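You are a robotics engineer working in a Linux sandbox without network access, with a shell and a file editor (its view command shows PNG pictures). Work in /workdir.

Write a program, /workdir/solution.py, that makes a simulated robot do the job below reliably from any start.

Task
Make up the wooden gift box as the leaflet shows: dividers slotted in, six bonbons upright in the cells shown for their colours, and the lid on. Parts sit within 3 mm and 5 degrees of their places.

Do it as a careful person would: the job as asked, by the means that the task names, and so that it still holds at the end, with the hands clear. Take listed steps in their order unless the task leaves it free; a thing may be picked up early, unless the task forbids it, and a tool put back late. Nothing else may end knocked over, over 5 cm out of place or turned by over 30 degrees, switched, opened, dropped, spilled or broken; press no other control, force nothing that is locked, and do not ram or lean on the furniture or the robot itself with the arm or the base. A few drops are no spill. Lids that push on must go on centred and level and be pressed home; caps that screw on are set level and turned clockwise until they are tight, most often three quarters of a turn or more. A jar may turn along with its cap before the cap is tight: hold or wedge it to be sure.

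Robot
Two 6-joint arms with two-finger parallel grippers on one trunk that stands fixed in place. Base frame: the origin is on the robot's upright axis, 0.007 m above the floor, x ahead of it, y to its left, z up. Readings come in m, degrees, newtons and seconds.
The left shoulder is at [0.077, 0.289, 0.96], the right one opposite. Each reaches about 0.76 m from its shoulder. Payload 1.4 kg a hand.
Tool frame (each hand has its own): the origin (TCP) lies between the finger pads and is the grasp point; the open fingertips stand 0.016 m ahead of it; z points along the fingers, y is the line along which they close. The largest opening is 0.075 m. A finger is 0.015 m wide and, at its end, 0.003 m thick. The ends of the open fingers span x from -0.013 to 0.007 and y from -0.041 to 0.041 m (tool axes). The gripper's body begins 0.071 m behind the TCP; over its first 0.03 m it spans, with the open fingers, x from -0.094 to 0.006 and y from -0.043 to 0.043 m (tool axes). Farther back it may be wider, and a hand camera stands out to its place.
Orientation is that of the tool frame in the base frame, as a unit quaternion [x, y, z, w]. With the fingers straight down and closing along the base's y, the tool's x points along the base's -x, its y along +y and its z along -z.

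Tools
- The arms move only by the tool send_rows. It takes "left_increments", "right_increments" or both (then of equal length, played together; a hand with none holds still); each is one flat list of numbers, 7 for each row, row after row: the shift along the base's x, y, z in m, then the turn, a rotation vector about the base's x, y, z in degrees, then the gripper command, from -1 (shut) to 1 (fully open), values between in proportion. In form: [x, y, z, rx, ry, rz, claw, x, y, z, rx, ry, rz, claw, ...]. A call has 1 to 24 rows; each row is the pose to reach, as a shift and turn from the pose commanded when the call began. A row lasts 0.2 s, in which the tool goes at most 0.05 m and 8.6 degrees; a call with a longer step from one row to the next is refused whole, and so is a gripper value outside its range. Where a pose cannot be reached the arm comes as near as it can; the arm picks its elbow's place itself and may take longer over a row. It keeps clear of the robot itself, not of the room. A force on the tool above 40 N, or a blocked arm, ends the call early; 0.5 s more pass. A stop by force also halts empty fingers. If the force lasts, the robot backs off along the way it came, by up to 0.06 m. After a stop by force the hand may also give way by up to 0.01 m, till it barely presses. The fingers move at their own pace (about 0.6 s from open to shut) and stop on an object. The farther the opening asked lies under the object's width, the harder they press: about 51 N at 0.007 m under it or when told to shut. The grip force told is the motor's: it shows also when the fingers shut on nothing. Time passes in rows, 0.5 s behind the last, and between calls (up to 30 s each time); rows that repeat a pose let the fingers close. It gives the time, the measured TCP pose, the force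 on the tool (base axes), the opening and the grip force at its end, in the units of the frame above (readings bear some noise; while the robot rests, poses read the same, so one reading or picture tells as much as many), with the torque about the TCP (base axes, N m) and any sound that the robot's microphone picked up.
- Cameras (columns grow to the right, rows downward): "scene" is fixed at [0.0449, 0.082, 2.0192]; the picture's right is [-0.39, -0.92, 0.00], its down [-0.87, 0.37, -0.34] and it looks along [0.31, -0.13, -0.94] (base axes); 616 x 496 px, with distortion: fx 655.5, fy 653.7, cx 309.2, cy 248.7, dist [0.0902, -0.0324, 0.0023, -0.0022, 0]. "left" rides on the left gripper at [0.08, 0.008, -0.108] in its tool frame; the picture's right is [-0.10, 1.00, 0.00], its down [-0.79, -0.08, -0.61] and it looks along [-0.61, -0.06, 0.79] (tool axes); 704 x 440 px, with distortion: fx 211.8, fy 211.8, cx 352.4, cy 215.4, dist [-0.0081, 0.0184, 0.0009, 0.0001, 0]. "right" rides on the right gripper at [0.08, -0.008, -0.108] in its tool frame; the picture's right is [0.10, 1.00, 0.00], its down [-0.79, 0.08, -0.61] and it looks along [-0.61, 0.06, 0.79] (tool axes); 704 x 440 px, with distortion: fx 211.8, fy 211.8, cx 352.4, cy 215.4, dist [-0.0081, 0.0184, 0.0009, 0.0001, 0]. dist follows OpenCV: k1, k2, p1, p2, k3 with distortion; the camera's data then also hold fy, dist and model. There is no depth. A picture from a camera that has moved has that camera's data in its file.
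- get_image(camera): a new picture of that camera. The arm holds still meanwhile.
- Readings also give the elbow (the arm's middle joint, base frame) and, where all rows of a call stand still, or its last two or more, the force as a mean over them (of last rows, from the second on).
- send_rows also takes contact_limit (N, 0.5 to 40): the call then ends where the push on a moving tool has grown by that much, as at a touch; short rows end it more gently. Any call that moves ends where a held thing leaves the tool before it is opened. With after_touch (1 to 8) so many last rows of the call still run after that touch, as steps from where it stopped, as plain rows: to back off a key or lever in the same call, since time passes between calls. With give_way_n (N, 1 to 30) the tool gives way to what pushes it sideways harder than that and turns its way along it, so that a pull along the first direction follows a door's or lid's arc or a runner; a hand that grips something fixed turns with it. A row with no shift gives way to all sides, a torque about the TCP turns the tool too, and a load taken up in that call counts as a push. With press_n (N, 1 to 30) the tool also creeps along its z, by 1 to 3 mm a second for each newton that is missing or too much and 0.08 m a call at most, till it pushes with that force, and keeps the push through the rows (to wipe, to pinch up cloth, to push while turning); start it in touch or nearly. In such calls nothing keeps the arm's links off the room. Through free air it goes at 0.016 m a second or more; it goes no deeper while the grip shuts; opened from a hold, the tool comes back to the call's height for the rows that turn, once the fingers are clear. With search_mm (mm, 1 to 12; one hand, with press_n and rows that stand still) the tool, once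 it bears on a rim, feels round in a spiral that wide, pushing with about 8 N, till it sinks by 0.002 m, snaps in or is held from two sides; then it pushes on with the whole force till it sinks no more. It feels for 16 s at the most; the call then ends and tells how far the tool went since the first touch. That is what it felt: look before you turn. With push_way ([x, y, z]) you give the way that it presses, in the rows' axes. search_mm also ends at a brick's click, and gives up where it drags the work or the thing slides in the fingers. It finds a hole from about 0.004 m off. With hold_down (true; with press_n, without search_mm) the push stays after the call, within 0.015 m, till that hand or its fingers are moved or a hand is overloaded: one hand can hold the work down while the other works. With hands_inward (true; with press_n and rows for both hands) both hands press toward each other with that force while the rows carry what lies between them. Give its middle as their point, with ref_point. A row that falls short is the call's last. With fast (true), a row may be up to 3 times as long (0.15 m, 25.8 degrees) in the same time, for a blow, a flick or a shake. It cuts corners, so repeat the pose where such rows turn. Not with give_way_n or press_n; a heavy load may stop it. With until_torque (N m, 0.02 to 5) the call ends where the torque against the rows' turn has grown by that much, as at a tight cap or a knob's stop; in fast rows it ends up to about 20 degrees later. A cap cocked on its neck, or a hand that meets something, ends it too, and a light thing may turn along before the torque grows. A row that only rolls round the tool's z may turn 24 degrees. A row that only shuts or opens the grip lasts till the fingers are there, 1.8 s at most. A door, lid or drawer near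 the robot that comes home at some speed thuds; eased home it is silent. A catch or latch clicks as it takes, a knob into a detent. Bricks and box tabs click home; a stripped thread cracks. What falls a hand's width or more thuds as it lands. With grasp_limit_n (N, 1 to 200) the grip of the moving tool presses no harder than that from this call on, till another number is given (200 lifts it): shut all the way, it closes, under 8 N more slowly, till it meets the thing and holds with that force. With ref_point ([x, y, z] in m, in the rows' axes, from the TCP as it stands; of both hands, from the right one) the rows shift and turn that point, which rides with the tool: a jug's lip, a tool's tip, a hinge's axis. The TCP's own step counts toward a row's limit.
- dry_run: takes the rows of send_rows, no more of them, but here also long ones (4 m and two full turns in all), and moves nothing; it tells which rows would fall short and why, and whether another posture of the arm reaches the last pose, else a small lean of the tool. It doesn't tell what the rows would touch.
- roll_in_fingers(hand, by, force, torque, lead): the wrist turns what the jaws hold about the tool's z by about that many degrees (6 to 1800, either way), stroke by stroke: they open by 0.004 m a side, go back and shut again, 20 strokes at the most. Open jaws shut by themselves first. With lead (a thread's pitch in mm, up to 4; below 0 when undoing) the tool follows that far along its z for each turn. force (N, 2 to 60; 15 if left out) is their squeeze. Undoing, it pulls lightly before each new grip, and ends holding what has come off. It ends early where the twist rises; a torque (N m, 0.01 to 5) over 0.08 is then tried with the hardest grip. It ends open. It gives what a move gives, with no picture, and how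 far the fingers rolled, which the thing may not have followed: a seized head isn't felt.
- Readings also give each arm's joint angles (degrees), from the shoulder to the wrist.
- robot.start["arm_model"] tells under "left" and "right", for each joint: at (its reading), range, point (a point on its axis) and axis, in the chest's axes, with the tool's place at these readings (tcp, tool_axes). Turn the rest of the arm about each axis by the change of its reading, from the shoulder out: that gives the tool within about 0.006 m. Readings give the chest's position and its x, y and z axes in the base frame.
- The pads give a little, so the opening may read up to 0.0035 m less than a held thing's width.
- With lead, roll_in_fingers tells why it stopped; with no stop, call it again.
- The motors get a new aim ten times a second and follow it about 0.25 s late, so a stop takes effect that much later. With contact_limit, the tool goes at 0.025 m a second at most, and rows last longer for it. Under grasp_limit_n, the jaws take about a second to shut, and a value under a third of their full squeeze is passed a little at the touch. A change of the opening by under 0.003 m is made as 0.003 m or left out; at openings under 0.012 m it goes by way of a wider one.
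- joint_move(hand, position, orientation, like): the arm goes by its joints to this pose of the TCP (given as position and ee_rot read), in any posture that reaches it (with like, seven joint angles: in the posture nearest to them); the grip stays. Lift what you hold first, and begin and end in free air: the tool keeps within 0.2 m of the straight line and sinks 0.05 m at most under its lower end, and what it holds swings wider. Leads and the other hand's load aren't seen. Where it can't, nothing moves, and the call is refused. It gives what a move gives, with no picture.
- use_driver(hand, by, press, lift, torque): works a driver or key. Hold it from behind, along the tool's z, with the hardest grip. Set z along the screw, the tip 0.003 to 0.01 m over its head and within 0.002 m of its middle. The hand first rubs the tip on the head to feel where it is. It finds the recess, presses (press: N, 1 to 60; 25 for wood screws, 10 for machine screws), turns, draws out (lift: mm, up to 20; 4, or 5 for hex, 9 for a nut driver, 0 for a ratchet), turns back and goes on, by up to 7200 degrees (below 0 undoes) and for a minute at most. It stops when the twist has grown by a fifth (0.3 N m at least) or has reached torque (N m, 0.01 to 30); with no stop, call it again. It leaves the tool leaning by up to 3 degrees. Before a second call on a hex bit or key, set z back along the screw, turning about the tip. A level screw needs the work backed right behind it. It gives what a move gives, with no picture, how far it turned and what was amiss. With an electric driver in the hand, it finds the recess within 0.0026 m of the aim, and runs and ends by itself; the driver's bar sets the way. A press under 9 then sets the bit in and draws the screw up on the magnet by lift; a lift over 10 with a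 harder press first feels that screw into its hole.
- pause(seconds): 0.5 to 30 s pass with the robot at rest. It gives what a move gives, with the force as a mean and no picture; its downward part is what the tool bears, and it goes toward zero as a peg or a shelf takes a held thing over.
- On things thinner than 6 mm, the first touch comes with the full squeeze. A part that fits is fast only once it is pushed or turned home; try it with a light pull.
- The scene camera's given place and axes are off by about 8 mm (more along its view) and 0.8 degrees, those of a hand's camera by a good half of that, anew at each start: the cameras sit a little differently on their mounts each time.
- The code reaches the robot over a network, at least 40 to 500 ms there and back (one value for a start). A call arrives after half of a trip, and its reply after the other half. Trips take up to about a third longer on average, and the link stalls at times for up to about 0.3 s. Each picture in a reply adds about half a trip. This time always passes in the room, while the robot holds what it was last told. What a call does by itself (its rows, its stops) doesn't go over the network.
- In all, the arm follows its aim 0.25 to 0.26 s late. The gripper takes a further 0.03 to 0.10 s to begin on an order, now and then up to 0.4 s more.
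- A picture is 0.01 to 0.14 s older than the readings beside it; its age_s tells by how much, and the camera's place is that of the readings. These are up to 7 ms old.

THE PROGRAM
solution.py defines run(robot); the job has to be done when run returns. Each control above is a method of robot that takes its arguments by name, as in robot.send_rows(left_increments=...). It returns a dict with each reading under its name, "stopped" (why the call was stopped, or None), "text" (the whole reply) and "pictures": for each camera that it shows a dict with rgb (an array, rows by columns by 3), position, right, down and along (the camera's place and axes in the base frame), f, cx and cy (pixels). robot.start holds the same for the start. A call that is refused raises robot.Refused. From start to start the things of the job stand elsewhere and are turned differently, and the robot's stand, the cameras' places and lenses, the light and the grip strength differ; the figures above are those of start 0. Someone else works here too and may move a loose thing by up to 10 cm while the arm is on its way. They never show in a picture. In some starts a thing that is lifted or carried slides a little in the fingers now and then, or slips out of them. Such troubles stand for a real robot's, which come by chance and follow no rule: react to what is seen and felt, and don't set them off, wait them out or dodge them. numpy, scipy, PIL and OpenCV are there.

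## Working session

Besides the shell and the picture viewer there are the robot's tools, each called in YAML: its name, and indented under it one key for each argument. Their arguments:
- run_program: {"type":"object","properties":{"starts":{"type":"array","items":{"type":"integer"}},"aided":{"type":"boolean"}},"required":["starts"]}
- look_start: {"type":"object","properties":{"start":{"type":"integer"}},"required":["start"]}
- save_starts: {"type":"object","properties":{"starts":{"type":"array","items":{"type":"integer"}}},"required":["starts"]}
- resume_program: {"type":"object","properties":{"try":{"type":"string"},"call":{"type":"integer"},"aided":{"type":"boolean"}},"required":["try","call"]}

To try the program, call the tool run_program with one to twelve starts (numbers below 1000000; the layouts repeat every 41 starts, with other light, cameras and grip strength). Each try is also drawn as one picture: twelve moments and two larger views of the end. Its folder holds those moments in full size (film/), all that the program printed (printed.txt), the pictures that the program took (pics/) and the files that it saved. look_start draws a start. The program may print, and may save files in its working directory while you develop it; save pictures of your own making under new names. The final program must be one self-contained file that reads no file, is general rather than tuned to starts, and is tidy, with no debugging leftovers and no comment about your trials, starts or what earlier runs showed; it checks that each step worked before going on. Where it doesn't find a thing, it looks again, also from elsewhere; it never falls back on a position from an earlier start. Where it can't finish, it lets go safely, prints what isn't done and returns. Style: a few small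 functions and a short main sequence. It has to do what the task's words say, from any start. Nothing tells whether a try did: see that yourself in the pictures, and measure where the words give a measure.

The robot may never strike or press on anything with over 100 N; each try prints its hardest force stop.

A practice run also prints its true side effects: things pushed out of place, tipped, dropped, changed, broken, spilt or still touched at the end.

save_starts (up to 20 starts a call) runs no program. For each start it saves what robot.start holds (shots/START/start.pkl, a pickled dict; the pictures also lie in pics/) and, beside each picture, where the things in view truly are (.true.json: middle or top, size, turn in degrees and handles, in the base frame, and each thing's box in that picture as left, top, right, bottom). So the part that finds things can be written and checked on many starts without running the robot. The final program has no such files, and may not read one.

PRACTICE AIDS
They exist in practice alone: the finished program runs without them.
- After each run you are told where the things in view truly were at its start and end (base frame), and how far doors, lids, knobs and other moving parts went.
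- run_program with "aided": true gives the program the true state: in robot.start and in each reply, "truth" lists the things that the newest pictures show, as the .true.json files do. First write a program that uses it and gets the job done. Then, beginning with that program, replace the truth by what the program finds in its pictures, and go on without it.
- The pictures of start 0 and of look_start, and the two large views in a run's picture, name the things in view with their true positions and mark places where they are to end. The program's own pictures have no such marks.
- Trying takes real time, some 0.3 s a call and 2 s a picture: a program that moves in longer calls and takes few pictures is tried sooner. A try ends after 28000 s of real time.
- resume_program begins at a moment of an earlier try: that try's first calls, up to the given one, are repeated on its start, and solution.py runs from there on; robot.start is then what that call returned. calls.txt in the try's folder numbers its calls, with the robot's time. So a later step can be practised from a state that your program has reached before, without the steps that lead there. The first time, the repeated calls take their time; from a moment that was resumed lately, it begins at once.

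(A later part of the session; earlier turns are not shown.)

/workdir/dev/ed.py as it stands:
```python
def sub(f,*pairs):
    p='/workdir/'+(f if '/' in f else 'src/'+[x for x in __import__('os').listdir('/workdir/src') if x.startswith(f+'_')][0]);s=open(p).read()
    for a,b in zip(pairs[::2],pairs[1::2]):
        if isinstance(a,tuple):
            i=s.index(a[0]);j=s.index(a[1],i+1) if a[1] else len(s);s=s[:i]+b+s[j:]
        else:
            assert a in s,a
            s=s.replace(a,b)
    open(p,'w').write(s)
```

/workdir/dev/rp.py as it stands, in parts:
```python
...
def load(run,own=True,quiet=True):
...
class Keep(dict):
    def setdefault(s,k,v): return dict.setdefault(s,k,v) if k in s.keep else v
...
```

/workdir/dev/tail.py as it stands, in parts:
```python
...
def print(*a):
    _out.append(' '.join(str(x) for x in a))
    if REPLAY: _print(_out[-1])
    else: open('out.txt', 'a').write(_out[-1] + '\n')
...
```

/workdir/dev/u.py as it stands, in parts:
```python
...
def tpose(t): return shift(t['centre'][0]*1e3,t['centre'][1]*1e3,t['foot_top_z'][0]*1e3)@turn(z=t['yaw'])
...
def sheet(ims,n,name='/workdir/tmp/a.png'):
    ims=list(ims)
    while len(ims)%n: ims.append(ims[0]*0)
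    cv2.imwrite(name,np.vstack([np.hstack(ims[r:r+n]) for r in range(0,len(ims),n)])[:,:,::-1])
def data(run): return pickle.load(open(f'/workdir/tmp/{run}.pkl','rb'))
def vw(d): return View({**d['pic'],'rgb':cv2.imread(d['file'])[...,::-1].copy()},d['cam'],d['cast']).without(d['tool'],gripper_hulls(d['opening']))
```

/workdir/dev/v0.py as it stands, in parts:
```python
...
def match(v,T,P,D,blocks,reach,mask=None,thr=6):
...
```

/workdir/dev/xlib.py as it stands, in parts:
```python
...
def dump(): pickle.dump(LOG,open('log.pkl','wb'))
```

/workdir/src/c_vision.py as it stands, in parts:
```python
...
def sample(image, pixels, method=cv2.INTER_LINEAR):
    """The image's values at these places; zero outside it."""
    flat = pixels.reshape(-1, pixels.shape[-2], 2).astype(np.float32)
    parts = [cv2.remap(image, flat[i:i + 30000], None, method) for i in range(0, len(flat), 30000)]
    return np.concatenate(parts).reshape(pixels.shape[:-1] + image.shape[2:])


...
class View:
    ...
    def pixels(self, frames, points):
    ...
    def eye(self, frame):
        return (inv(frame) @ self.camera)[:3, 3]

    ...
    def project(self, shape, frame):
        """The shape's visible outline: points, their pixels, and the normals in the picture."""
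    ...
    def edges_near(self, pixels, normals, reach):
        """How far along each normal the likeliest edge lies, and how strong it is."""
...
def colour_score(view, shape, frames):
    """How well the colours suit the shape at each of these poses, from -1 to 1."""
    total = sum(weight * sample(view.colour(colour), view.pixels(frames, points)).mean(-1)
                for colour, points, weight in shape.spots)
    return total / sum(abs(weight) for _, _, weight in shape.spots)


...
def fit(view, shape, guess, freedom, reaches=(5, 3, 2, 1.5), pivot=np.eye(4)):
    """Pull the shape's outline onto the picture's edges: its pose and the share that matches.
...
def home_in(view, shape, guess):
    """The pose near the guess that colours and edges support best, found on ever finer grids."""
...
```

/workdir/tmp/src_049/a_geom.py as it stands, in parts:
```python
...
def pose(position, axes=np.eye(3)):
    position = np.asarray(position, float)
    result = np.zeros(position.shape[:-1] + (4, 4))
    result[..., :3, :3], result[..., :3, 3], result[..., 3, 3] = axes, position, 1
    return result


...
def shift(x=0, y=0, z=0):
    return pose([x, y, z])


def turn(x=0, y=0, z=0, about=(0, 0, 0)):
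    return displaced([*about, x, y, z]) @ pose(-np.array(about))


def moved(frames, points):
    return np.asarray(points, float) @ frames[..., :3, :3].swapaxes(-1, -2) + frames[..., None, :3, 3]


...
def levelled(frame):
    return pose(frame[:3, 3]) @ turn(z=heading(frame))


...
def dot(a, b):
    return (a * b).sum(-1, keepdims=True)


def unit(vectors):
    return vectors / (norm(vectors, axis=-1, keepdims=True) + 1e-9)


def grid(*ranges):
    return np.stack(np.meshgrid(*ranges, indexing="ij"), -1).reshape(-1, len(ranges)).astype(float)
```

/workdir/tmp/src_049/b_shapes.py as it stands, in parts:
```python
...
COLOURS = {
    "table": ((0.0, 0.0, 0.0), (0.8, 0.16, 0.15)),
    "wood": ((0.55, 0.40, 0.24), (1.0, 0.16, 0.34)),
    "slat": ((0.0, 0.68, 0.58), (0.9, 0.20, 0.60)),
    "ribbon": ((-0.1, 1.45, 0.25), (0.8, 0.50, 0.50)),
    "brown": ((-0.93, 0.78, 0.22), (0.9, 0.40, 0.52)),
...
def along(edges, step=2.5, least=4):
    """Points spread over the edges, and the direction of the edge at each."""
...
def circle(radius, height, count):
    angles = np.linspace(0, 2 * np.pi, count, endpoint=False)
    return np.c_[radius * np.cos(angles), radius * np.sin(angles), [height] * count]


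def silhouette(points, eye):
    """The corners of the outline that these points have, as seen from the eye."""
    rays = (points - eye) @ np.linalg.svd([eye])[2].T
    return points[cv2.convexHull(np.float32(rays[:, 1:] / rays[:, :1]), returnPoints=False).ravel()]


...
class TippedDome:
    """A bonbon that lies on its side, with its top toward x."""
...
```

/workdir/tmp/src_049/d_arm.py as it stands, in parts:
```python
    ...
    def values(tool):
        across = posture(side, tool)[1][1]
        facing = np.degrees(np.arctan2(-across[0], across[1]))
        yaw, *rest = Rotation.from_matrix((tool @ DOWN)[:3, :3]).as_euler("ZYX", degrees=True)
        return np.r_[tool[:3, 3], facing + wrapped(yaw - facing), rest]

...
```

```bash
cd /workdir/dev && cat > t107.py <<'E'
import glob,pickle,re,numpy as np
np.set_printoptions(precision=1,suppress=True,linewidth=200)
arr=lambda s:np.array([float(x) for x in s.split()])
R={}
for d in sorted(glob.glob('/workdir/runs/0[34]*')):
    if d[14:17] in('046','047','048') or d[14:17]<'032': continue
    try: out=open(d+'/out.txt').read()
    except Exception: continue
    for blk in out.split(' PICK ')[1:]:
        L=blk.split('\n');name=re.match(r'#\d+ (.*?) (left|right)',L[0])[1]
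        pre=[l for l in L[1:] if re.match(r'  #\d+ '+name,l)];held=[l for l in L[1:] if 'slid [' in l]
        if not pre or len(held)<2: continue
        e=arr(re.search(r'\[(.*?)\]',pre[-1])[1]);s=arr(re.search(r'slid \[(.*?)\]',held[1])[1]);t=re.search(r'T\[(.*?)\] (\d+)',held[1]);est=arr(re.search(r'\[(.*?)\]',held[1])[1])
        if not t: continue
        dz=s[1]+e[2]+arr(t[1])[2]-est[2]
        R.setdefault(name.split()[-1],[]).append((dz,np.linalg.norm((arr(t[1])-est[:3])[:2]),s[0],int(t[2]),d[-3:]+held[1].split()[0],held[1].split()[-1]))
for k,v in R.items():
    z=np.array([x[0] for x in v]);print(k,len(v),np.percentile(z,[5,50,95]))
    m=np.median(z)
    print('; '.join('%s dz%.1f xy%.1f sx%.1f t%d %s'%(x[4],x[0]-m,x[1],x[2],x[3],x[5]) for x in v if abs(x[0]-m)>2 or x[1]>2.5 or x[3]>5 or abs(x[2])>3))
E
timeout 300 python3 t107.py
```

```text
divider 207 [-0.3  0.7  1.8]
104#64 dz-0.4 xy1.4 sx0.1 t7 w2.0; 104#94 dz-0.4 xy1.8 sx1.0 t8 w2.0; 125#63 dz0.8 xy2.1 sx0.1 t7 w2.0; 125#88 dz0.5 xy1.7 sx-0.2 t8 w1.9; 132#63 dz-0.3 xy0.6 sx-0.2 t8 w2.1; 132#91 dz-0.1 xy1.6 sx0.1 t8 w1.8; 132#322 dz0.8 xy1.4 sx0.8 t7 w2.1; 135#62 dz0.0 xy2.2 sx0.1 t7 w1.9; 135#91 dz0.8 xy0.4 sx-1.4 t8 w1.9; t54#80 dz0.3 xy2.2 sx-0.6 t8 w2.0; t54#163 dz0.3 xy2.1 sx2.4 t7 w2.0; t77#67 dz-1.2 xy1.2 sx-1.2 t8 w1.9; t77#110 dz-0.2 xy1.4 sx-1.1 t8 w1.9; 174#65 dz0.4 xy2.1 sx-1.7 t7 w1.9; 174#93 dz-0.7 xy0.9 sx-0.8 t8 w1.9; 178#63 dz-0.7 xy2.5 sx-1.0 t7 w2.1; 178#91 dz-0.1 xy1.5 sx-0.1 t7 w2.1; 179#95 dz0.6 xy2.0 sx-0.6 t7 w1.9; 179#123 dz0.6 xy1.7 sx0.8 t7 w1.9; 181#64 dz-0.2 xy1.7 sx0.6 t7 w2.0; 181#118 dz-0.6 xy1.5 sx-0.5 t8 w2.0; 181#523 dz-0.7 xy0.6 sx-0.8 t8 w2.0; 183#82 dz-0.3 xy1.0 sx-1.0 t8 w2.1; 183#108 dz-0.3 xy1.0 sx-0.4 t8 w2.1; 187#60 dz-0.4 xy2.3 sx-1.3 t7 w1.9; 187#86 dz1.1 xy1.3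 sx-0.1 t7 w1.9; 188#67 dz0.2 xy2.1 sx-0.5 t7 w2.0; 188#195 dz-1.0 xy1.3 sx-0.6 t7 w1.9; 190#62 dz0.5 xy1.9 sx0.4 t8 w2.0; 190#88 dz0.2 xy2.5 sx0.7 t7 w2.0; 191#65 dz1.1 xy2.1 sx-1.0 t8 w1.9; 191#98 dz0.7 xy1.9 sx0.1 t8 w1.9; 195#64 dz-0.2 xy1.9 sx0.5 t7 w2.0; 195#91 dz-0.3 xy1.2 sx-0.2 t8 w2.0; 191#67 dz1.7 xy1.9 sx-0.5 t8 w1.9; 191#100 dz-0.7 xy1.6 sx-0.4 t8 w1.9; 174#65 dz0.9 xy2.1 sx-0.8 t7 w1.9; 174#95 dz-0.6 xy2.1 sx0.9 t7 w1.9; 174#338 dz-1.0 xy1.6 sx-0.3 t7 w1.9; 174#379 dz-0.7 xy1.3 sx0.1 t7 w1.9; 181#62 dz0.2 xy1.7 sx-0.5 t7 w2.0; 181#90 dz0.4 xy1.6 sx0.2 t8 w2.0; 183#76 dz-0.8 xy1.8 sx-0.9 t7 w2.1; 183#108 dz-0.7 xy1.3 sx-0.3 t7 w2.1; 187#60 dz0.3 xy2.3 sx-0.5 t7 w1.9; 187#86 dz-0.1 xy2.3 sx0.0 t7 w1.9; 199#59 dz-0.1 xy2.0 sx-0.4 t7 w2.0; 199#87 dz-0.4 xy1.1 sx0.3 t8 w2.0; 202#61 dz0.8 xy1.5 sx0.9 t8 w1.8; 202#90 dz-0.3 xy1.3 sx-0.5 t7 w1.8; 203#60 dz0.3 xy1.8 sx-0.5 t7 w2.0; 203#90 dz-0.3 xy0.9 sx0.1 t7 w2.0; 204#81 dz-0.8 xy2.1 sx-0.9 t7 w2.0; 204#109 dz-0.8 xy1.9 sx-1.3 t8 w2.0; 204#433 dz-1.3 xy1.9 sx0.5 t8 w2.0; 205#80 dz0.1 xy1.3 sx-0.2 t7 w1.9; 205#118 dz0.4 xy1.4 sx0.5 t8 w1.9; 206#81 dz-0.3 xy1.2 sx-0.4 t8 w2.0; 206#107 dz-0.3 xy2.4 sx0.7 t7 w2.0; 207#62 dz1.1 xy2.0 sx0.0 t7 w2.1; 207#87 dz0.4 xy1.6 sx-0.8 t8 w2.1; 208#85 dz-0.6 xy2.4 sx-0.0 t7 w1.9; 208#112 dz0.0 xy1.1 sx-0.4 t8 w1.9; 209#75 dz-0.5 xy2.6 sx-0.8 t8 w1.9; 209#107 dz-0.1 xy1.7 sx-0.6 t8 w1.9; 210#88 dz-1.0 xy1.3 sx-0.6 t7 w2.0; 210#114 dz-1.1 xy2.1 sx-0.3 t7 w2.0; 210#311 dz-0.4 xy1.5 sx-1.0 t8 w2.0; 211#59 dz-0.2 xy2.1 sx0.8 t7 w2.0; 211#86 dz0.5 xy1.9 sx1.5 t8 w2.0; 212#74 dz0.4 xy2.0 sx0.3 t7 w2.0; 212#101 dz-1.3 xy2.8 sx-0.1 t8 w2.0; 213#80 dz0.2 xy1.7 sx0.2 t8 w1.9; 213#107 dz0.2 xy1.5 sx-0.1 t8 w1.9; 229#80 dz-0.9 xy2.3 sx0.4 t7 w1.9; 229#108 dz-0.6 xy2.5 sx0.6 t8 w2.0; 208#77 dz-0.6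 xy1.1 sx-0.9 t8 w1.9; 208#104 dz0.6 xy2.3 sx-0.0 t8 w1.9; 208#190 dz-0.2 xy1.6 sx0.6 t8 w1.9; 229#83 dz-0.8 xy1.7 sx-0.3 t8 w2.0; 229#110 dz-0.6 xy2.8 sx-0.3 t7 w1.9; 229#459 dz0.4 xy1.6 sx1.0 t7 w2.0; 214#94 dz0.1 xy2.4 sx0.1 t8 w2.0; 214#126 dz0.3 xy1.2 sx0.5 t8 w2.0; 216#101 dz-0.9 xy1.7 sx1.0 t7 w1.8; 216#133 dz-0.6 xy2.4 sx0.8 t8 w1.8; 216#285 dz-0.8 xy1.7 sx0.4 t8 w1.8; 218#78 dz1.3 xy2.6 sx-0.3 t8 w2.0; 218#110 dz1.6 xy2.1 sx0.6 t8 w2.0; 221#63 dz0.1 xy1.4 sx-1.1 t8 w1.9; 221#90 dz-1.6 xy1.1 sx-0.2 t8 w1.9; 223#98 dz0.4 xy3.0 sx1.2 t7 w1.9; 223#138 dz-1.0 xy1.7 sx-0.4 t7 w1.9; 225#68 dz-0.4 xy2.0 sx-0.2 t8 w2.0; 225#96 dz0.6 xy1.4 sx-0.1 t8 w2.0; 226#73 dz0.3 xy2.9 sx0.1 t8 w1.8; 226#131 dz-0.8 xy0.9 sx-0.2 t8 w1.8; 227#121 dz-0.1 xy0.8 sx0.8 t8 w1.9; 230#81 dz0.2 xy1.1 sx0.7 t8 w2.0; 230#112 dz0.0 xy1.1 sx0.7 t8 w2.0
bonbon 448 [-1.4  0.4  2.5]
104#205 dz0.8 xy2.6 sx-0.4 t4 w27.5; 125#160 dz0.8 xy2.8 sx-0.3 t4 w27.7; 132#147 dz2.3 xy1.3 sx-2.0 t3 w28.5; t77#172 dz2.1 xy0.7 sx-2.4 t4 w27.5; t77#280 dz2.1 xy1.2 sx-0.3 t4 w27.7; t77#312 dz3.1 xy1.9 sx-1.0 t3 w25.6; 174#148 dz3.3 xy3.4 sx-0.4 t3 w27.9; 179#189 dz0.9 xy2.7 sx0.1 t4 w28.1; 181#229 dz1.1 xy4.5 sx1.3 t0 w27.9; 181#390 dz2.6 xy1.0 sx0.4 t4 w28.6; 187#170 dz0.7 xy2.7 sx-0.8 t5 w27.8; 174#248 dz2.7 xy0.5 sx1.8 t1 w28.3; 174#307 dz-2.5 xy1.1 sx-0.6 t1 w28.3; 181#237 dz-2.6 xy1.7 sx0.7 t1 w28.6; 183#141 dz2.9 xy2.4 sx-0.2 t1 w28.5; 199#279 dz2.2 xy1.8 sx-0.5 t1 w28.0; 202#122 dz-5.1 xy8.9 sx-0.6 t1 w27.8; 205#254 dz3.5 xy1.6 sx0.9 t1 w27.8; 211#146 dz-4.7 xy3.4 sx-2.1 t0 w27.6; 212#206 dz-2.4 xy1.1 sx-0.1 t0 w28.4; 212#262 dz-2.7 xy1.5 sx-0.9 t0 w27.9; 213#285 dz3.4 xy0.8 sx0.0 t0 w28.1; 208#143 dz-3.1 xy10.9 sx0.4 t24 w29.2; 229#258 dz1.6 xy3.1 sx-1.9 t1 w28.1; 229#365 dz3.5 xy2.7 sx1.2 t88 w28.2; 229#418 dz2.1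 xy1.8 sx0.1 t89 w28.4; 229#592 dz1.5 xy1.7 sx0.1 t86 w28.5; 229#625 dz0.9 xy1.1 sx-0.7 t111 w28.9; 214#246 dz1.8 xy3.4 sx-1.6 t2 w27.7; 216#165 dz-1.6 xy6.4 sx-0.4 t1 w27.8; 216#207 dz5.9 xy0.9 sx-0.2 t46 w27.8; 221#157 dz-2.3 xy1.7 sx0.4 t1 w27.5; 221#329 dz-2.6 xy1.0 sx-0.3 t0 w27.5; 223#241 dz0.9 xy1.4 sx-0.9 t67 w28.1; 223#297 dz3.5 xy0.9 sx-0.6 t88 w28.1; 223#345 dz3.5 xy1.4 sx0.7 t98 w23.8; 223#385 dz1.5 xy1.0 sx-1.3 t88 w28.1; 223#455 dz5.4 xy4.0 sx-0.2 t88 w25.3; 226#201 dz-2.7 xy3.1 sx-1.4 t1 w28.6; 233#128 dz3.2 xy0.6 sx0.8 t1 w28.4; 233#326 dz3.3 xy2.0 sx1.4 t1 w27.9; 237#310 dz-2.3 xy1.6 sx0.0 t0 w27.7; 237#334 dz-1.3 xy2.5 sx-0.5 t0 w27.9; 238#149 dz-2.3 xy0.7 sx-1.2 t0 w28.6; 241#353 dz4.8 xy1.7 sx0.4 t0 w28.1; 242#257 dz0.5 xy3.9 sx0.1 t0 w28.3; 242#362 dz3.4 xy2.0 sx-0.0 t0 w28.5; 250#176 dz4.3 xy1.3 sx-0.1 t0 w27.5; 250#263 dz2.0 xy3.7 sx-1.2 t1 w27.9; 252#294 dz-2.2 xy1.3 sx-0.8 t0 w27.7; 255#153 dz3.8 xy2.4 sx-0.0 t1 w28.2; 256#210 dz2.4 xy0.8 sx1.1 t0 w27.9
lid 54 [-1.1  0.8  2.7]
104#356 dz-0.4 xy2.7 sx-0.0 t6 w46.9; 125#408 dz-0.1 xy2.2 sx-1.5 t7 w13.1; 132#440 dz0.2 xy1.8 sx-0.3 t7 w12.9; 135#364 dz0.8 xy1.7 sx-0.8 t7 w13.2; 174#477 dz-0.2 xy2.1 sx0.1 t6 w47.1; 178#376 dz-1.0 xy1.8 sx0.3 t7 w12.9; 179#426 dz2.1 xy1.9 sx-1.4 t6 w13.0; 181#730 dz1.1 xy1.3 sx0.3 t7 w13.3; 188#519 dz-0.1 xy2.3 sx-0.8 t6 w47.0; 190#400 dz-0.4 xy2.1 sx0.1 t7 w13.0; 191#301 dz0.9 xy1.8 sx0.6 t6 w12.9; 195#372 dz0.3 xy1.0 sx-0.1 t7 w13.0; 174#501 dz2.6 xy3.4 sx-0.5 t6 w47.1; 181#328 dz0.0 xy2.1 sx-0.0 t7 w12.9; 183#369 dz-0.8 xy1.9 sx0.3 t6 w13.2; 187#325 dz0.0 xy2.1 sx0.2 t7 w13.1; 199#362 dz0.2 xy1.1 sx-0.5 t7 w13.2; 202#382 dz-0.2 xy2.5 sx-0.6 t6 w13.0; 203#325 dz0.7 xy2.4 sx0.9 t7 w47.1; 204#615 dz-0.8 xy1.0 sx-0.7 t7 w13.2; 205#344 dz-0.4 xy2.8 sx0.1 t6 w47.0; 206#325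 dz0.3 xy2.0 sx-0.7 t7 w13.2; 207#330 dz-0.6 xy1.6 sx-0.2 t7 w13.1; 209#348 dz0.0 xy1.9 sx-0.4 t7 w47.0; 210#425 dz-1.4 xy1.8 sx0.3 t6 w13.0; 211#400 dz0.2 xy2.1 sx-1.4 t7 w13.2; 212#339 dz-1.2 xy2.5 sx0.3 t7 w13.0; 213#346 dz-0.6 xy1.7 sx0.6 t7 w13.0; 208#399 dz-1.4 xy2.8 sx-0.0 t7 w47.0; 214#467 dz0.6 xy2.0 sx-0.1 t7 w13.1; 216#537 dz-2.8 xy2.1 sx-0.8 t7 w47.1; 218#372 dz-0.0 xy1.2 sx-0.8 t6 w46.9; 221#379 dz-1.1 xy1.2 sx-0.1 t8 w13.0; 225#448 dz0.4 xy1.5 sx-0.1 t7 w13.0; 226#437 dz-3.3 xy2.3 sx-0.3 t7 w13.0; 227#380 dz0.7 xy2.2 sx0.2 t6 w47.0; 230#461 dz0.7 xy1.6 sx0.1 t7 w13.0; 233#389 dz-5.5 xy5.5 sx0.1 t0 w47.2; 256#323 dz2.1 xy0.5 sx-1.1 t0 w47.1
box 1 [52.6 52.6 52.6]
188#165 dz0.0 xy1.6 sx-0.2 t7 w2.0
```

```bash
cd /workdir/dev && cat > t108.py <<'E'
import glob,re,sys,numpy as np
np.set_printoptions(precision=1,suppress=True,linewidth=200)
arr=lambda s:np.array([float(x) for x in s.split()])
F={};FI={};W=[]
for d in sorted(d for a in sys.argv[1:] for d in glob.glob(f'/workdir/runs/{a}*')):
    last={};first={}
    out=open(d+'/out.txt').read()
    for m in re.finditer(r'SEAT #(\d+) (\w+) bonbon ([\d.]+) \[(.*?)\] T\[(.*?)\] (\d+)',out):
        if int(m[6])>5: continue
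        x=(float(m[3]),np.linalg.norm(arr(m[5])[:2]),*(arr(m[4])-arr(m[5])[:2]));last[m[2]]=x;first.setdefault(m[2],x)
    for k in last: F.setdefault(k,[]).append(last[k]);FI.setdefault(k,[]).append(first[k])
    if len(last)==6: W.append(max(x[1] for x in last.values()))
for k in F:
    a,b=np.array(F[k]),np.array(FI[k]);print(k,len(a),'first true',np.percentile(b[:,1],[50,90]),np.sort(b[:,1])[-3:],'last true',np.sort(a[:,1])[-4:],'meas',a[np.argsort(a[:,1])[-4:],0],'true-meas %.2f sd %.2f'%((a[:,1]-a[:,0]).mean(),(a[:,1]-a[:,0]).std()))
print(np.sort(W))
E
python3 t108.py 036 040 043 044 045 049; sed -n '/PICK.*brown/,/PICK.*pink/p' ../runs/049_start248/out.txt | cut -c1-150; grep 'SEAT.*brown' ../runs/049_start248/out.txt
```

```text
green 47 first true [1.1 2.3] [2.8 3.1 7.8] last true [2.  2.  2.2 2.2] meas [1.4 1.8 1.8 1.4] true-meas 0.21 sd 0.36
brown 45 first true [1.1 2.4] [2.9 3.2 3.7] last true [2.1 2.1 2.7 3.2] meas [2.  1.6 1.6 2.1] true-meas 0.18 sd 0.46
pink 44 first true [0.8 1.6] [1.8 2.2 2.3] last true [1.7 1.8 2.5 2.6] meas [1.5 1.2 1.6 1.8] true-meas 0.11 sd 0.39
orange 44 first true [1.1 2.1] [2.4 2.5 4.8] last true [2.1 2.4 2.4 2.5] meas [1.3 1.9 1.3 1.2] true-meas 0.15 sd 0.45
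white 43 first true [0.9 2.4] [3.3 4.2 4.5] last true [2.  2.1 2.1 2.4] meas [1.4 2.3 1.  1.8] true-meas 0.01 sd 0.45
purple 42 first true [1.3 2.4] [2.5 2.6 3.2] last true [2.1 2.4 2.5 2.5] meas [2.  1.8 2.3 2. ] true-meas 0.12 sd 0.51
[1.1 1.3 1.3 1.3 1.3 1.3 1.4 1.4 1.5 1.5 1.5 1.5 1.6 1.6 1.7 1.7 1.7 1.7 1.7 1.8 1.8 1.8 1.9 2.  2.  2.  2.  2.1 2.1 2.1 2.1 2.1 2.2 2.2 2.4 2.4 2.5 2.5 2.5 2.6 2.7 3.2]
 PICK #138 brown bonbon left at [380.5 -74.9 749. ] tilt 15 yaw -0 to yaw 28 roll 0
  #141 brown bonbon [ 3.7  1.3 14.   0.1  0.4 -0.3] q 0.98 F [ 0 -1  0] z 12.6
  #144 brown bonbon [-3.8  0.1  7.7 -0.2  0.  -0.5] q 0.88 F [-1  0  1] z 6.0
  #146 brown bonbon [-2.4 -0.4  2.5 -0.2 -0.  -0.4] q 0.89 F [-1  0  2] z 7.1
  #148 brown bonbon [-1.1 -1.6  0.6 -0.1 -0.1 -0.2] q 0.95 F [-1  0  1] z 7.3
  #150 brown bonbon [-1.4 -0.1  0.3 -0.1 -0.1  0.1] q 0.87 F [0 0 0] z 7.3
  #155 [-2.2  0.4 45.7  0.9  0.4 -0.7] T[-1.3 -0.3 43.5] 0 q 0.99 0.97 slid [ 0.9  2.4 -0.1] F0 w28.1
  #157 [ 0.3  0.7 51.3  0.1 -0.2 -0.2] T[ 1.4  0.6 49.5] 1 q 0.99 0.95 slid [ 0.9  2.4 -0.1] F0 w28.1
  #159 [ 1.  -0.3 22.3  0.1 -0.1 -0.1] T[ 1.9 -0.7 20.5] 1 q 0.99 0.94 slid [ 0.9  2.4 -0.1] F1 w28.1
  #161 [ 0.6  0.1  2.3  0.1 -0.1  0.1] T[2.3 0.2 0.5] 1 q 0.98 0.87 slid [ 0.9  2.4 -0.1] F0 w28.1
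  #167 box [ -1.8 -27.1  51.6  10.9  11.4 -89. ] q 0.99 F [-3  1  0] z 0.6
 SEAT #167 brown bonbon 1.9 [ 1.8 -0.1] T[ 3.2 -0.3 -0.5] 0 0.96
 PICK #167 pink bonbon right at [ 500.9 -127.5  749. ] tilt 20 yaw 4 to yaw 119 roll 8
 SEAT #167 brown bonbon 1.9 [ 1.8 -0.1] T[ 3.2 -0.3 -0.5] 0 0.96
 SEAT #304 brown bonbon 2.1 [ 2.3 -0.2] T[ 3.2  0.  -0.5] 0 0.95
```

```bash
cd /workdir/dev && cat t90.py; cat x7.py; (export OMP_NUM_THREADS=1 OPENBLAS_NUM_THREADS=1; ls ../runs | grep -E '^04[68]' | timeout 560 xargs -P2 -n1 python3 t29.py); ls ../tmp/04[678]*
```

```text
"""crops round a thing's true place: RUN:name:n,n,.."""
from u import *
ims=[]
for run,name,ns in [a.split(':') for a in sys.argv[1:]]:
    D=data(run)
    for n in ns.split(','):
        n=min(m for m in D if m>=int(n));d=D[n];v=vw(d)
        t=[t for m in sorted(D,key=lambda m:abs(m-n)) for t in D[m]['truth'] if name in t['name']][0]
        m=min([m for m in D if 'box' in D[m]['found'] and any(x['name']=='wooden gift box' for x in D[m]['truth'])],key=lambda m:abs(m-n))
        tb=[x for x in D[m]['truth'] if x['name']=='wooden gift box'][0];c=np.array(t['centre'])*1e3+D[m]['found']['box'][:3,3]-tpose(tb)[:3,3]
        area=np.uint8(norm(patches(0)[...,:2]-c[:2],axis=-1)<40);R=[]
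        for s in (Dome(name),TippedDome(name)): R.append((s,*best_match(v,s,sweep(v,s,D[m]['table']+2,area),RESTING)))
        v.picture['rgb']=(255*(v.picture['rgb']/255.)**.7).astype(np.uint8)
        im=draw(v,[(s,F,col) for (s,F,q),col in zip(R,((255,0,255),(0,255,0)))],3)
        x,y=np.clip(v.pixels(np.eye(4),[c])[0].astype(int)-50,0,[604,340])*3;im=im[y:y+300,x:x+300].copy()
        cv2.putText(im,'%d t%d %.2f %.2f'%(n,t['tilt'],R[0][2],R[1][2]),(3,16),0,.55,(255,255,0),2);ims.append(im)
sheet(ims,5)


_pick0, _dropped = pick, set()
def pick(bench, thing, plan):
    _pick0(bench, thing, plan)
    if thing.round and thing.name not in _dropped:
        _dropped.add(thing.name); hand = plan.hand; _rng = np.random.default_rng(int(hand.reading[0, 3] * 10) + REC.n)
        share = _rng.uniform(0, 1.05)
        goal = (bench.box.pose @ thing.seat)[:3, 3]
        x, y, _ = hand.tool[:3, 3] + share * (goal - hand.tool[:3, 3])
        tilt = np.degrees(np.arcsin(plan.hold.tool[0, 2]))
        for _ in range(300):
            tool = hand_pose(x, y, bench.table + 62, _rng.uniform(-110, 110), _rng.choice([-25, 55]))
            if slack(hand.side, tool) > 3: break
        else: tool = pose([x, y, bench.table + 76], hand.tool[:3, :3])
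        bench.go(hand, tool, 90)
        hand.grip(40, GENTLY); hand.grip(0, GENTLY)
        print(' DROP', thing.name, '%.2f' % share)
        raise Trouble("test drop")
../tmp/046_start217.pkl
../tmp/046_start238.pkl
../tmp/047_start235.pkl
../tmp/047_start238.pkl
../tmp/047_start242.pkl
../tmp/048_start243.pkl
../tmp/048_start244.pkl
../tmp/048_start245.pkl
../tmp/048_start246.pkl
```

```bash
cd /workdir/dev && cat > t109.py <<'E'
"""episodes of bonbons that lie loose, not upright -> tmp/fallen.pkl"""
from u import *
E={}
for f in sorted(glob.glob('/workdir/tmp/0[345]*_start*.pkl')):
    D=pickle.load(open(f,'rb'));home={}
    for n,d in D.items():
        for t in d['truth'] or []:
            if not t['name'].endswith('bonbon') or t['name'].split()[0] not in COLOURS or 'table' not in d and 0: continue
            home.setdefault(t['name'],t['centre'])
            ms=[m for m in D if D[m]['hand']==d['hand'] and 'box' in D[m]['found'] and any(x['name']=='wooden gift box' for x in D[m]['truth'])]
            if not ms or d['held']: continue
            m=min(ms,key=lambda m:norm(D[m]['tool']-d['tool'])+200*norm((D[m]['tool']-d['tool'])[:3,:3]))
            tb=[x for x in D[m]['truth'] if x['name']=='wooden gift box'][0];c=np.array(t['centre'])*1e3+D[m]['found']['box'][:3,3]-tpose(tb)[:3,3]
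            tbn=([x for x in d['truth'] if x['name']=='wooden gift box']+[tb])[0]
            inbox=(abs(moved(inv(tpose(tbn)),[np.array(t['centre'])*1e3])[0,:2])<(70,48)).all()
            if t['tilt']<15 and (inbox or norm(np.subtract(t['centre'],home[t['name']]))<0.01): continue
            ray=d['cam'][:3,3]-c;p=moved(inv(d['cam']),[c])[0]
            if norm(ray)>235 or abs(p[0]/p[2])>.8 or not -.8<p[1]/p[2]<.15 or p[2]<0: continue
            E.setdefault((f[13:-4],t['name'].split()[0],*t['centre'],t['tilt'],bool(inbox)),[]).append((n,c,t['centre'][2]*1e3-tpose(tb)[2,3],np.degrees(np.arccos(unit(ray)[2]))))
pickle.dump(E,open('/workdir/tmp/fallen.pkl','wb'))
print(len(E));print('; '.join('%s %s t%d h%.0f%s n%d'%(k[0][-3:],k[1][:2],k[5],v[0][2],'B'*k[6],len(v)) for k,v in E.items()))
E
timeout 300 python3 t109.py
```

```text
102
125 br t0 h17 n3; 178 pi t0 h16 n3; 187 or t0 h17 n3; 187 br t19 h38B n1; 187 pu t19 h53B n1; 187 gr t19 h25B n1; 187 or t19 h24B n1; 187 pi t19 h54B n1; 187 wh t19 h39B n1; 174 pi t0 h16 n3; 229 pu t88 h19B n3; 229 pu t88 h19B n1; 229 pu t88 h19B n3; 229 pu t88 h19B n3; 229 pu t88 h19B n5; 229 pu t88 h20B n2; 229 pu t88 h19B n1; 229 pu t88 h19B n11; 229 pu t88 h19B n26; 229 pu t88 h19B n1; 229 pu t110 h19B n7; 229 pu t110 h19B n1; 229 pu t110 h19B n6; 229 pu t92 h58B n1; 229 pu t91 h62B n1; 229 pu t91 h57 n1; 229 pu t91 h185 n1; 229 pu t92 h184 n1; 229 pu t91 h155B n1; 229 pu t91 h156 n1; 229 pu t91 h195 n1; 216 gr t48 h23B n4; 216 gr t48 h23B n1; 223 gr t0 h17 n3; 223 pi t88 h19B n9; 223 pi t88 h19B n1; 223 pi t88 h19B n9; 223 pi t88 h19B n7; 223 pi t88 h19B n8; 223 pi t88 h19B n5; 223 pi t88 h19B n4; 226 pu t0 h17 n2; 230 pu t0 h17 n10; 241 or t0 h17 n3; 241 wh t88 h15 n4; 241 wh t88 h15 n2; 241 wh t88 h15 n3; 238 gr t88 h14 n3; 238 gr t88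 h14 n1; 238 gr t0 h12 n4; 238 br t88 h19B n5; 235 or t88 h15 n1; 235 or t88 h15 n1; 235 or t0 h13 n4; 235 pu t111 h15 n1; 238 gr t0 h16 n2; 238 br t0 h16 n3; 238 pi t88 h18 n5; 238 pi t88 h25 n1; 238 pi t88 h14 n26; 242 gr t180 h17B n15; 243 gr t88 h20B n6; 243 gr t88 h15 n4; 243 gr t0 h13 n5; 243 br t88 h15 n1; 243 br t88 h15 n17; 244 gr t146 h19B n21; 245 gr t0 h13 n5; 245 br t34 h35B n2; 245 br t38 h37B n1; 245 br t34 h35B n2; 245 br t45 h33B n1; 245 br t49 h32B n1; 245 br t52 h32B n1; 245 br t56 h32B n1; 245 br t60 h32B n1; 245 br t64 h32B n1; 245 br t67 h33B n1; 245 br t73 h59B n1; 245 gr t15 h47B n1; 245 br t73 h59B n1; 245 gr t16 h47B n1; 245 br t73 h62B n2; 245 gr t16 h50B n1; 245 gr t16 h49B n1; 245 br t73 h64B n1; 245 gr t16 h52B n1; 245 br t73 h62B n1; 245 gr t16 h50B n1; 246 gr t110 h19B n11; 246 gr t111 h19B n1; 246 gr t110 h19B n1; 246 gr t111 h14 n28; 246 gr t0 h12 n5; 246 br t88 h19B n7; 246 br t88 h19B n1; 246 br t88 h14 n19; 254 br t180 h17B n15; 254 br t180 h17B n1; 254 br t180 h12 n15; 254 br t180 h12 n4; 254 br t180 h12 n7
```

```bash
cd /workdir/dev && cat > t110.py <<'E'
from u import *
E=pickle.load(open('/workdir/tmp/fallen.pkl','rb'));ims=[];seen=set()
for k,v in E.items():
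    key=(k[0],k[1],k[5]//10,k[6])
    if len(v)<3 or key in seen or (k[5]<15 and k[1]!='brown'): continue
    seen.add(key);D=data(k[0]);v=sorted([x for x in v if x[3]<50],key=lambda x:x[3])
    for n,c,h,ang in (v[:1]+v[-1:]):
        w=vw(D[n]);x,y=np.clip(w.pixels(np.eye(4),[c])[0].astype(int)-38,0,[628,364])
        im=cv2.resize((255*(w.picture['rgb'][y:y+76,x:x+76]/255.)**.65).astype(np.uint8),(190,190),interpolation=cv2.INTER_CUBIC)
        cv2.putText(im,'%s#%d t%d v%.0f'%(k[0][-3:],n,k[5],ang),(3,14),0,.45,(255,255,0),1);ims.append(im)
print(len(ims));sheet(ims,8)
E
timeout 300 python3 t110.py
```

```text
42
```

View /workdir/tmp/a.png

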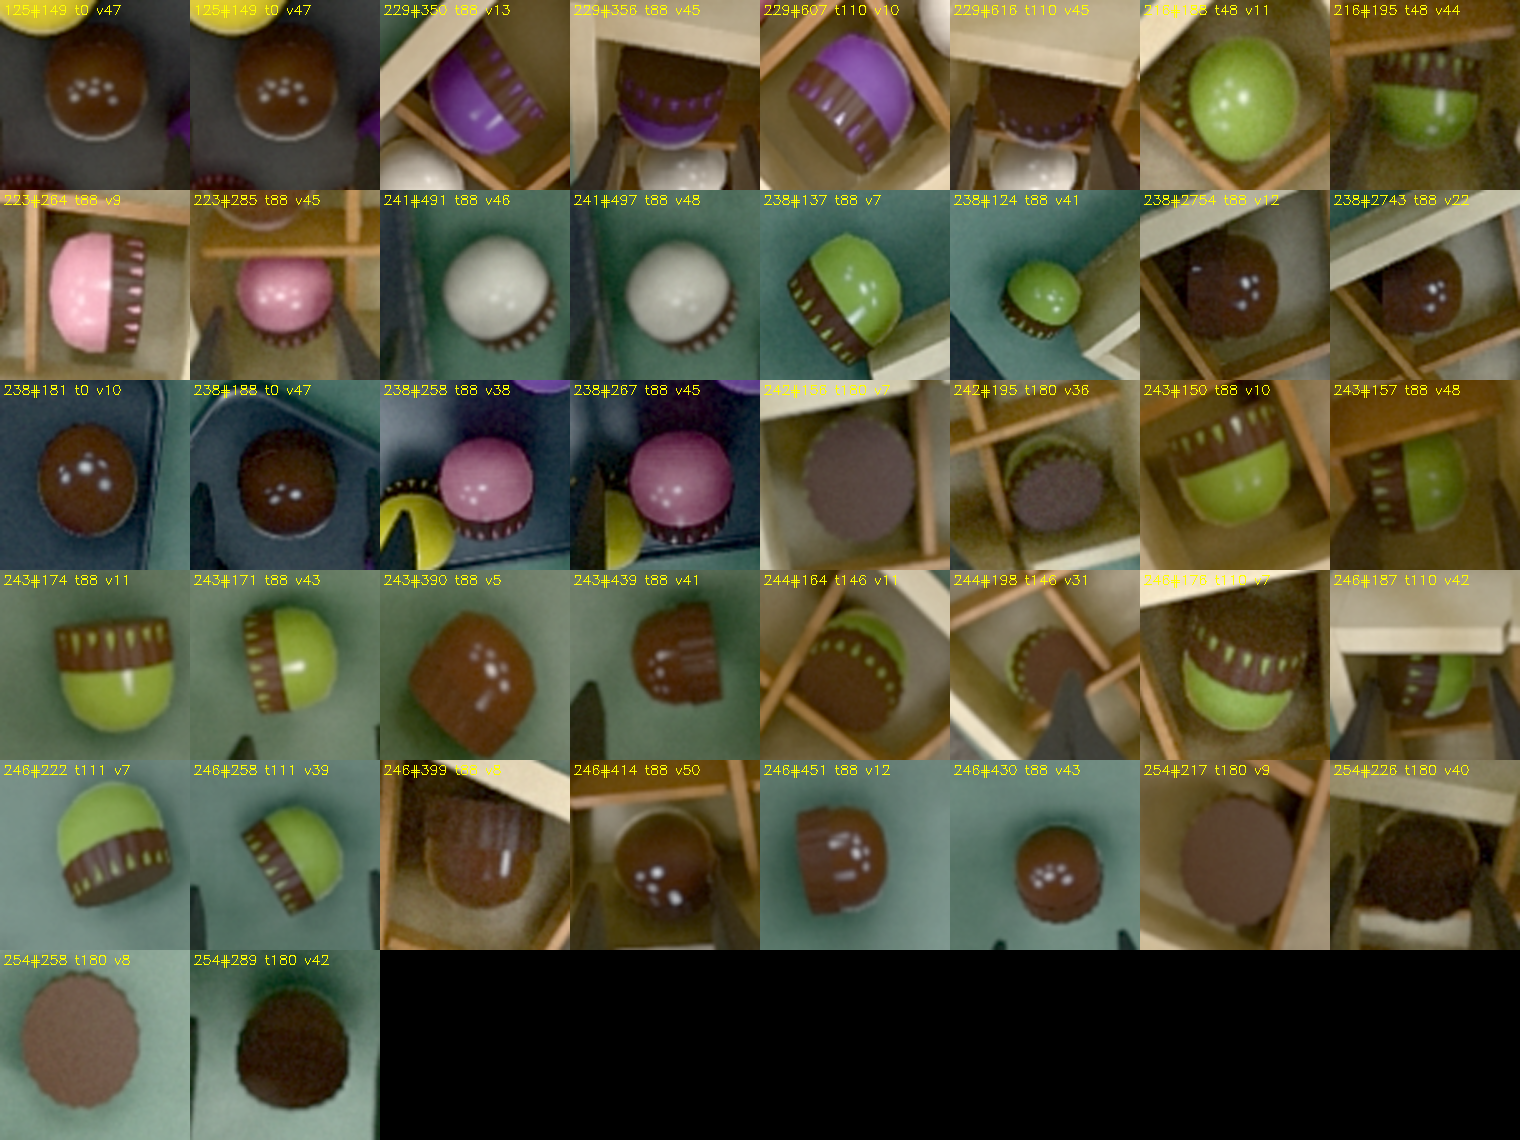

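```bash
cd /workdir/dev && cat > t111.py <<'E'
from u import *
E=pickle.load(open('/workdir/tmp/fallen.pkl','rb'))
class F:
    symmetry=360
    def __init__(s,colour,tilt,p):
        rb,rr,hr,zc,a,b=p
        prof=[(rb,0),(rr,hr)]+[(a*np.cos(t),zc+b*np.sin(t)) for t in np.linspace(0,1.5,10)]
        pts=np.vstack([circle(r,h,36) for r,h in prof]);T=turn(y=tilt)@shift(z=-12);T=shift(z=-moved(T,pts)[:,2].min())@T
        s.points=moved(T,pts);s.rim=moved(T,circle(rr,hr,0 if colour=='brown' else 32));s.T=T;s.hr=hr
        s.spots=[(colour,grid([0,4],[-4,4],[25]),1e-3)]
    def outline(s,eye):
        c=silhouette(s.points,eye);p,w=along(list(zip(c,np.roll(c,1,0))),least=1)
        out=unit(s.rim-moved(s.T,[(0,0,s.hr)]));shown=dot(out,unit(eye-s.rim))[:,0]>.2
        return np.vstack([p,s.rim[shown]]),np.vstack([w,np.cross(out,s.T[:3,2])[shown]])
p=np.array([13.8,14.3,10,12,13.6,12.3]);V=[];FR=(20,20,15,2,2,10)
for k,v in E.items():
    if k[6] or k[5] not in(88,111) or v[0][2]>16: continue
    D=data(k[0])
    for n,c,h,ang in sorted(v,key=lambda x:x[3])[:9:3]:
        w=vw(D[n]);s=F(k[1],k[5],p);R=[]
        for a in range(0,360,30):
            with suppress(Trouble): R.append(fit(w,s,home_in(w,s,pose(c-[0,0,14])@turn(z=a)),FR))
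        fr,q=max(R,key=lambda r:r[1])
        if q>.65: V.append((w,k,fr,c[2]-h))
print(len(V))
def cost(p,upd=False):
    o=[]
    for i,(w,k,fr,z) in enumerate(V):
        s=F(k[1],k[5],p);f,q=fit(w,s,levelled(fr),FR,(3,2,2));_,px,nr=w.project(s,f);g,st=w.edges_near(px,nr,2.5)
        o.append((np.minimum(g*g,1.5).mean(),q,f[2,3]-z))
        if upd: V[i]=(w,k,f,z)
    return np.mean(o,0)
np.set_printoptions(precision=2)
for step in (1,.6,.6,.3,.3,.15):
    c=cost(p,True)
    for d in [*np.eye(6)[[0,2,3,4,5]],np.array([0,0,0,1,0,-1]),np.array([0,0,1,1,0,0])]:
        for sg in (1,-1):
            c2=cost(p+sg*step*d)
            if c2[0]<c[0]: p,c=p+sg*step*d,c2;break
    print(p,c)
E
OMP_NUM_THREADS=1 timeout 560 python3 t111.py
```

```text
14
[13.8 14.3 11.  12.  13.6 11.3] [0.27 0.8  1.08]
[13.8 14.3 11.  12.6 13.6 10.7] [0.26 0.8  0.86]
[13.8 14.3 11.  12.6 13.6 10.7] [0.26 0.8  0.86]
[13.8 14.3 11.  12.9 13.6 10.4] [0.27 0.8  0.7 ]
[13.8 14.3 11.  12.9 13.6 10.4] [0.27 0.8  0.7 ]
[13.8 14.3 11.  12.9 13.6 10.4] [0.27 0.8  0.74]
```

```bash
cd /workdir/dev && python3 - <<'E'
from ed import sub
sub('b',('class TippedDome','def box_shape'),'''class TippedDome:
    """A bonbon whose top has tipped over toward x by this angle."""

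    def __init__(self, colour, tilt):
        profile = [(13.6 * np.cos(a), 0.9 + 10.4 * np.sin(a)) for a in np.linspace(0, 1.5, 10)]
        points = np.vstack([circle(radius, height, 36) for radius, height in [(14.3, -1), (13.8, -12)] + profile])
        self.body = shift(z=-moved(turn(y=tilt), points)[:, 2].min()) @ turn(y=tilt)
        self.colour, self.tilt, self.symmetry = colour, tilt, 360 if tilt % 180 else 1
        self.points = moved(self.body, points)
        top = self.body[:3, 3] + 13 * unit(grid(range(-3, 4), range(-3, 4), [4]))
        height = moved(inv(self.body), top)[:, 2]
        sides = sorted([(colour, top[height > 0]), ("cup", top[height < -2])], key=lambda side: -len(side[1]))
        self.spots = [(name, spots, sign * len(own)) for name, own in sides if len(own)
                      for spots, sign in ((own, 1), (circle(22, 14, 12), -0.5))]

    def outline(self, eye):
        corners = silhouette(self.points, eye)
        points, ways = along(list(zip(corners, np.roll(corners, 1, 0))), least=1)
        rim = self.points[:0 if self.colour == "brown" else 36]
        outward = unit(rim - self.body[:3, 3])
        shown = dot(outward, unit(eye - rim))[:, 0] > 0.2
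        return np.vstack([points, rim[shown]]), np.vstack([ways, np.cross(outward, self.body[:3, 2])[shown]])

    def hulls(self, eye):
        return [self.points]


''','''    "green": ((0.0''','''    "cup": ((-0.93, 0.78, 0.22), (0.9, 0.40, 0.52)),
    "green": ((0.0''')
E
cat > t112.py <<'E'
from u import *
E=pickle.load(open('/workdir/tmp/fallen.pkl','rb'));FR=(20,20,5,2,2,10);T=[];np.set_printoptions(precision=2);seen=set();BG=[]
for k,v in E.items():
    key=(k[0],k[1],k[5]//10,k[6])
    if k[5] not in(88,110,111,146,180) or v[0][2]>21 or key in seen: continue
    D=data(k[0]);t=[]
    for n,c,h,ang in sorted(v,key=lambda x:x[3])[:12:3]:
        if ang>45: continue
        w=vw(D[n]);s=TippedDome(k[1],k[5]);R=[]
        for a in range(0,s.symmetry,30):
            with suppress(Trouble): R.append(fit(w,s,home_in(w,s,pose(c-[0,0,14])@turn(z=a)),FR))
        if not R: continue
        fr,q=max(R,key=lambda r:r[1]+.3*colour_score(w,s,r[0]))
        if q>.6: t.append(np.median(sample(w.tones,w.pixels(fr,[p for n_,p,g in s.spots if n_=='cup' and g>0][0])),0))
    if t: seen.add(key);print(k[0][-3:],k[1][:2],k[5],'B'*k[6],*t);T+=t
print(np.percentile(T,[0,10,50,90,100],axis=0).T)
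E
OMP_NUM_THREADS=1 timeout 560 python3 t112.py
```

```text
229 pu 88 B [-0.77  0.71 -0.03]
229 pu 110 B [-1.15  0.7   0.27]
223 pi 88 B [-0.4   0.65 -0.04] [-0.72  0.67 -0.  ] [-0.6   0.85 -0.2 ]
238 gr 88  [-0.36  0.45  0.36]
235 or 88  [0.03 0.69 0.83]
235 pu 111  [-0.83  0.71  0.16]
238 pi 88  [-0.16  0.97 -0.29] [-0.27  1.08 -0.38]
242 gr 180 B [-0.57  0.58 -0.  ]
243 gr 88  [-0.34  0.55  0.42]
243 br 88  [-0.64  0.69  0.26]
244 gr 146 B [-0.72  0.78  0.54] [-0.73  0.79  0.44] [-0.7   0.77  0.59] [-0.87  0.72  0.42]
246 gr 110 B [-0.46  0.45  0.34] [-0.7   0.39  0.49]
246 gr 111  [-0.76  0.44  0.23] [-0.47  0.4   0.22] [-0.52  0.36  0.19] [-0.6   0.38  0.21]
246 br 88 B [-0.76  0.65  0.24]
246 br 88  [-0.84  0.72  0.26] [-0.76  0.69  0.15] [-0.88  0.69  0.14] [-0.87  0.72  0.26]
254 br 180 B [-0.48  0.58  0.09] [-0.54  0.7   0.25] [-0.86  0.75  0.37] [-0.57  0.74  0.4 ]
254 br 180  [-0.4   0.55  0.08] [-0.41  0.53  0.07] [-0.57  0.44  0.02] [-0.85  0.46  0.06]
[[-1.15 -0.86 -0.62 -0.35  0.03]
 [ 0.36  0.42  0.69  0.78  1.08]
 [-0.38 -0.03  0.23  0.47  0.83]]
```

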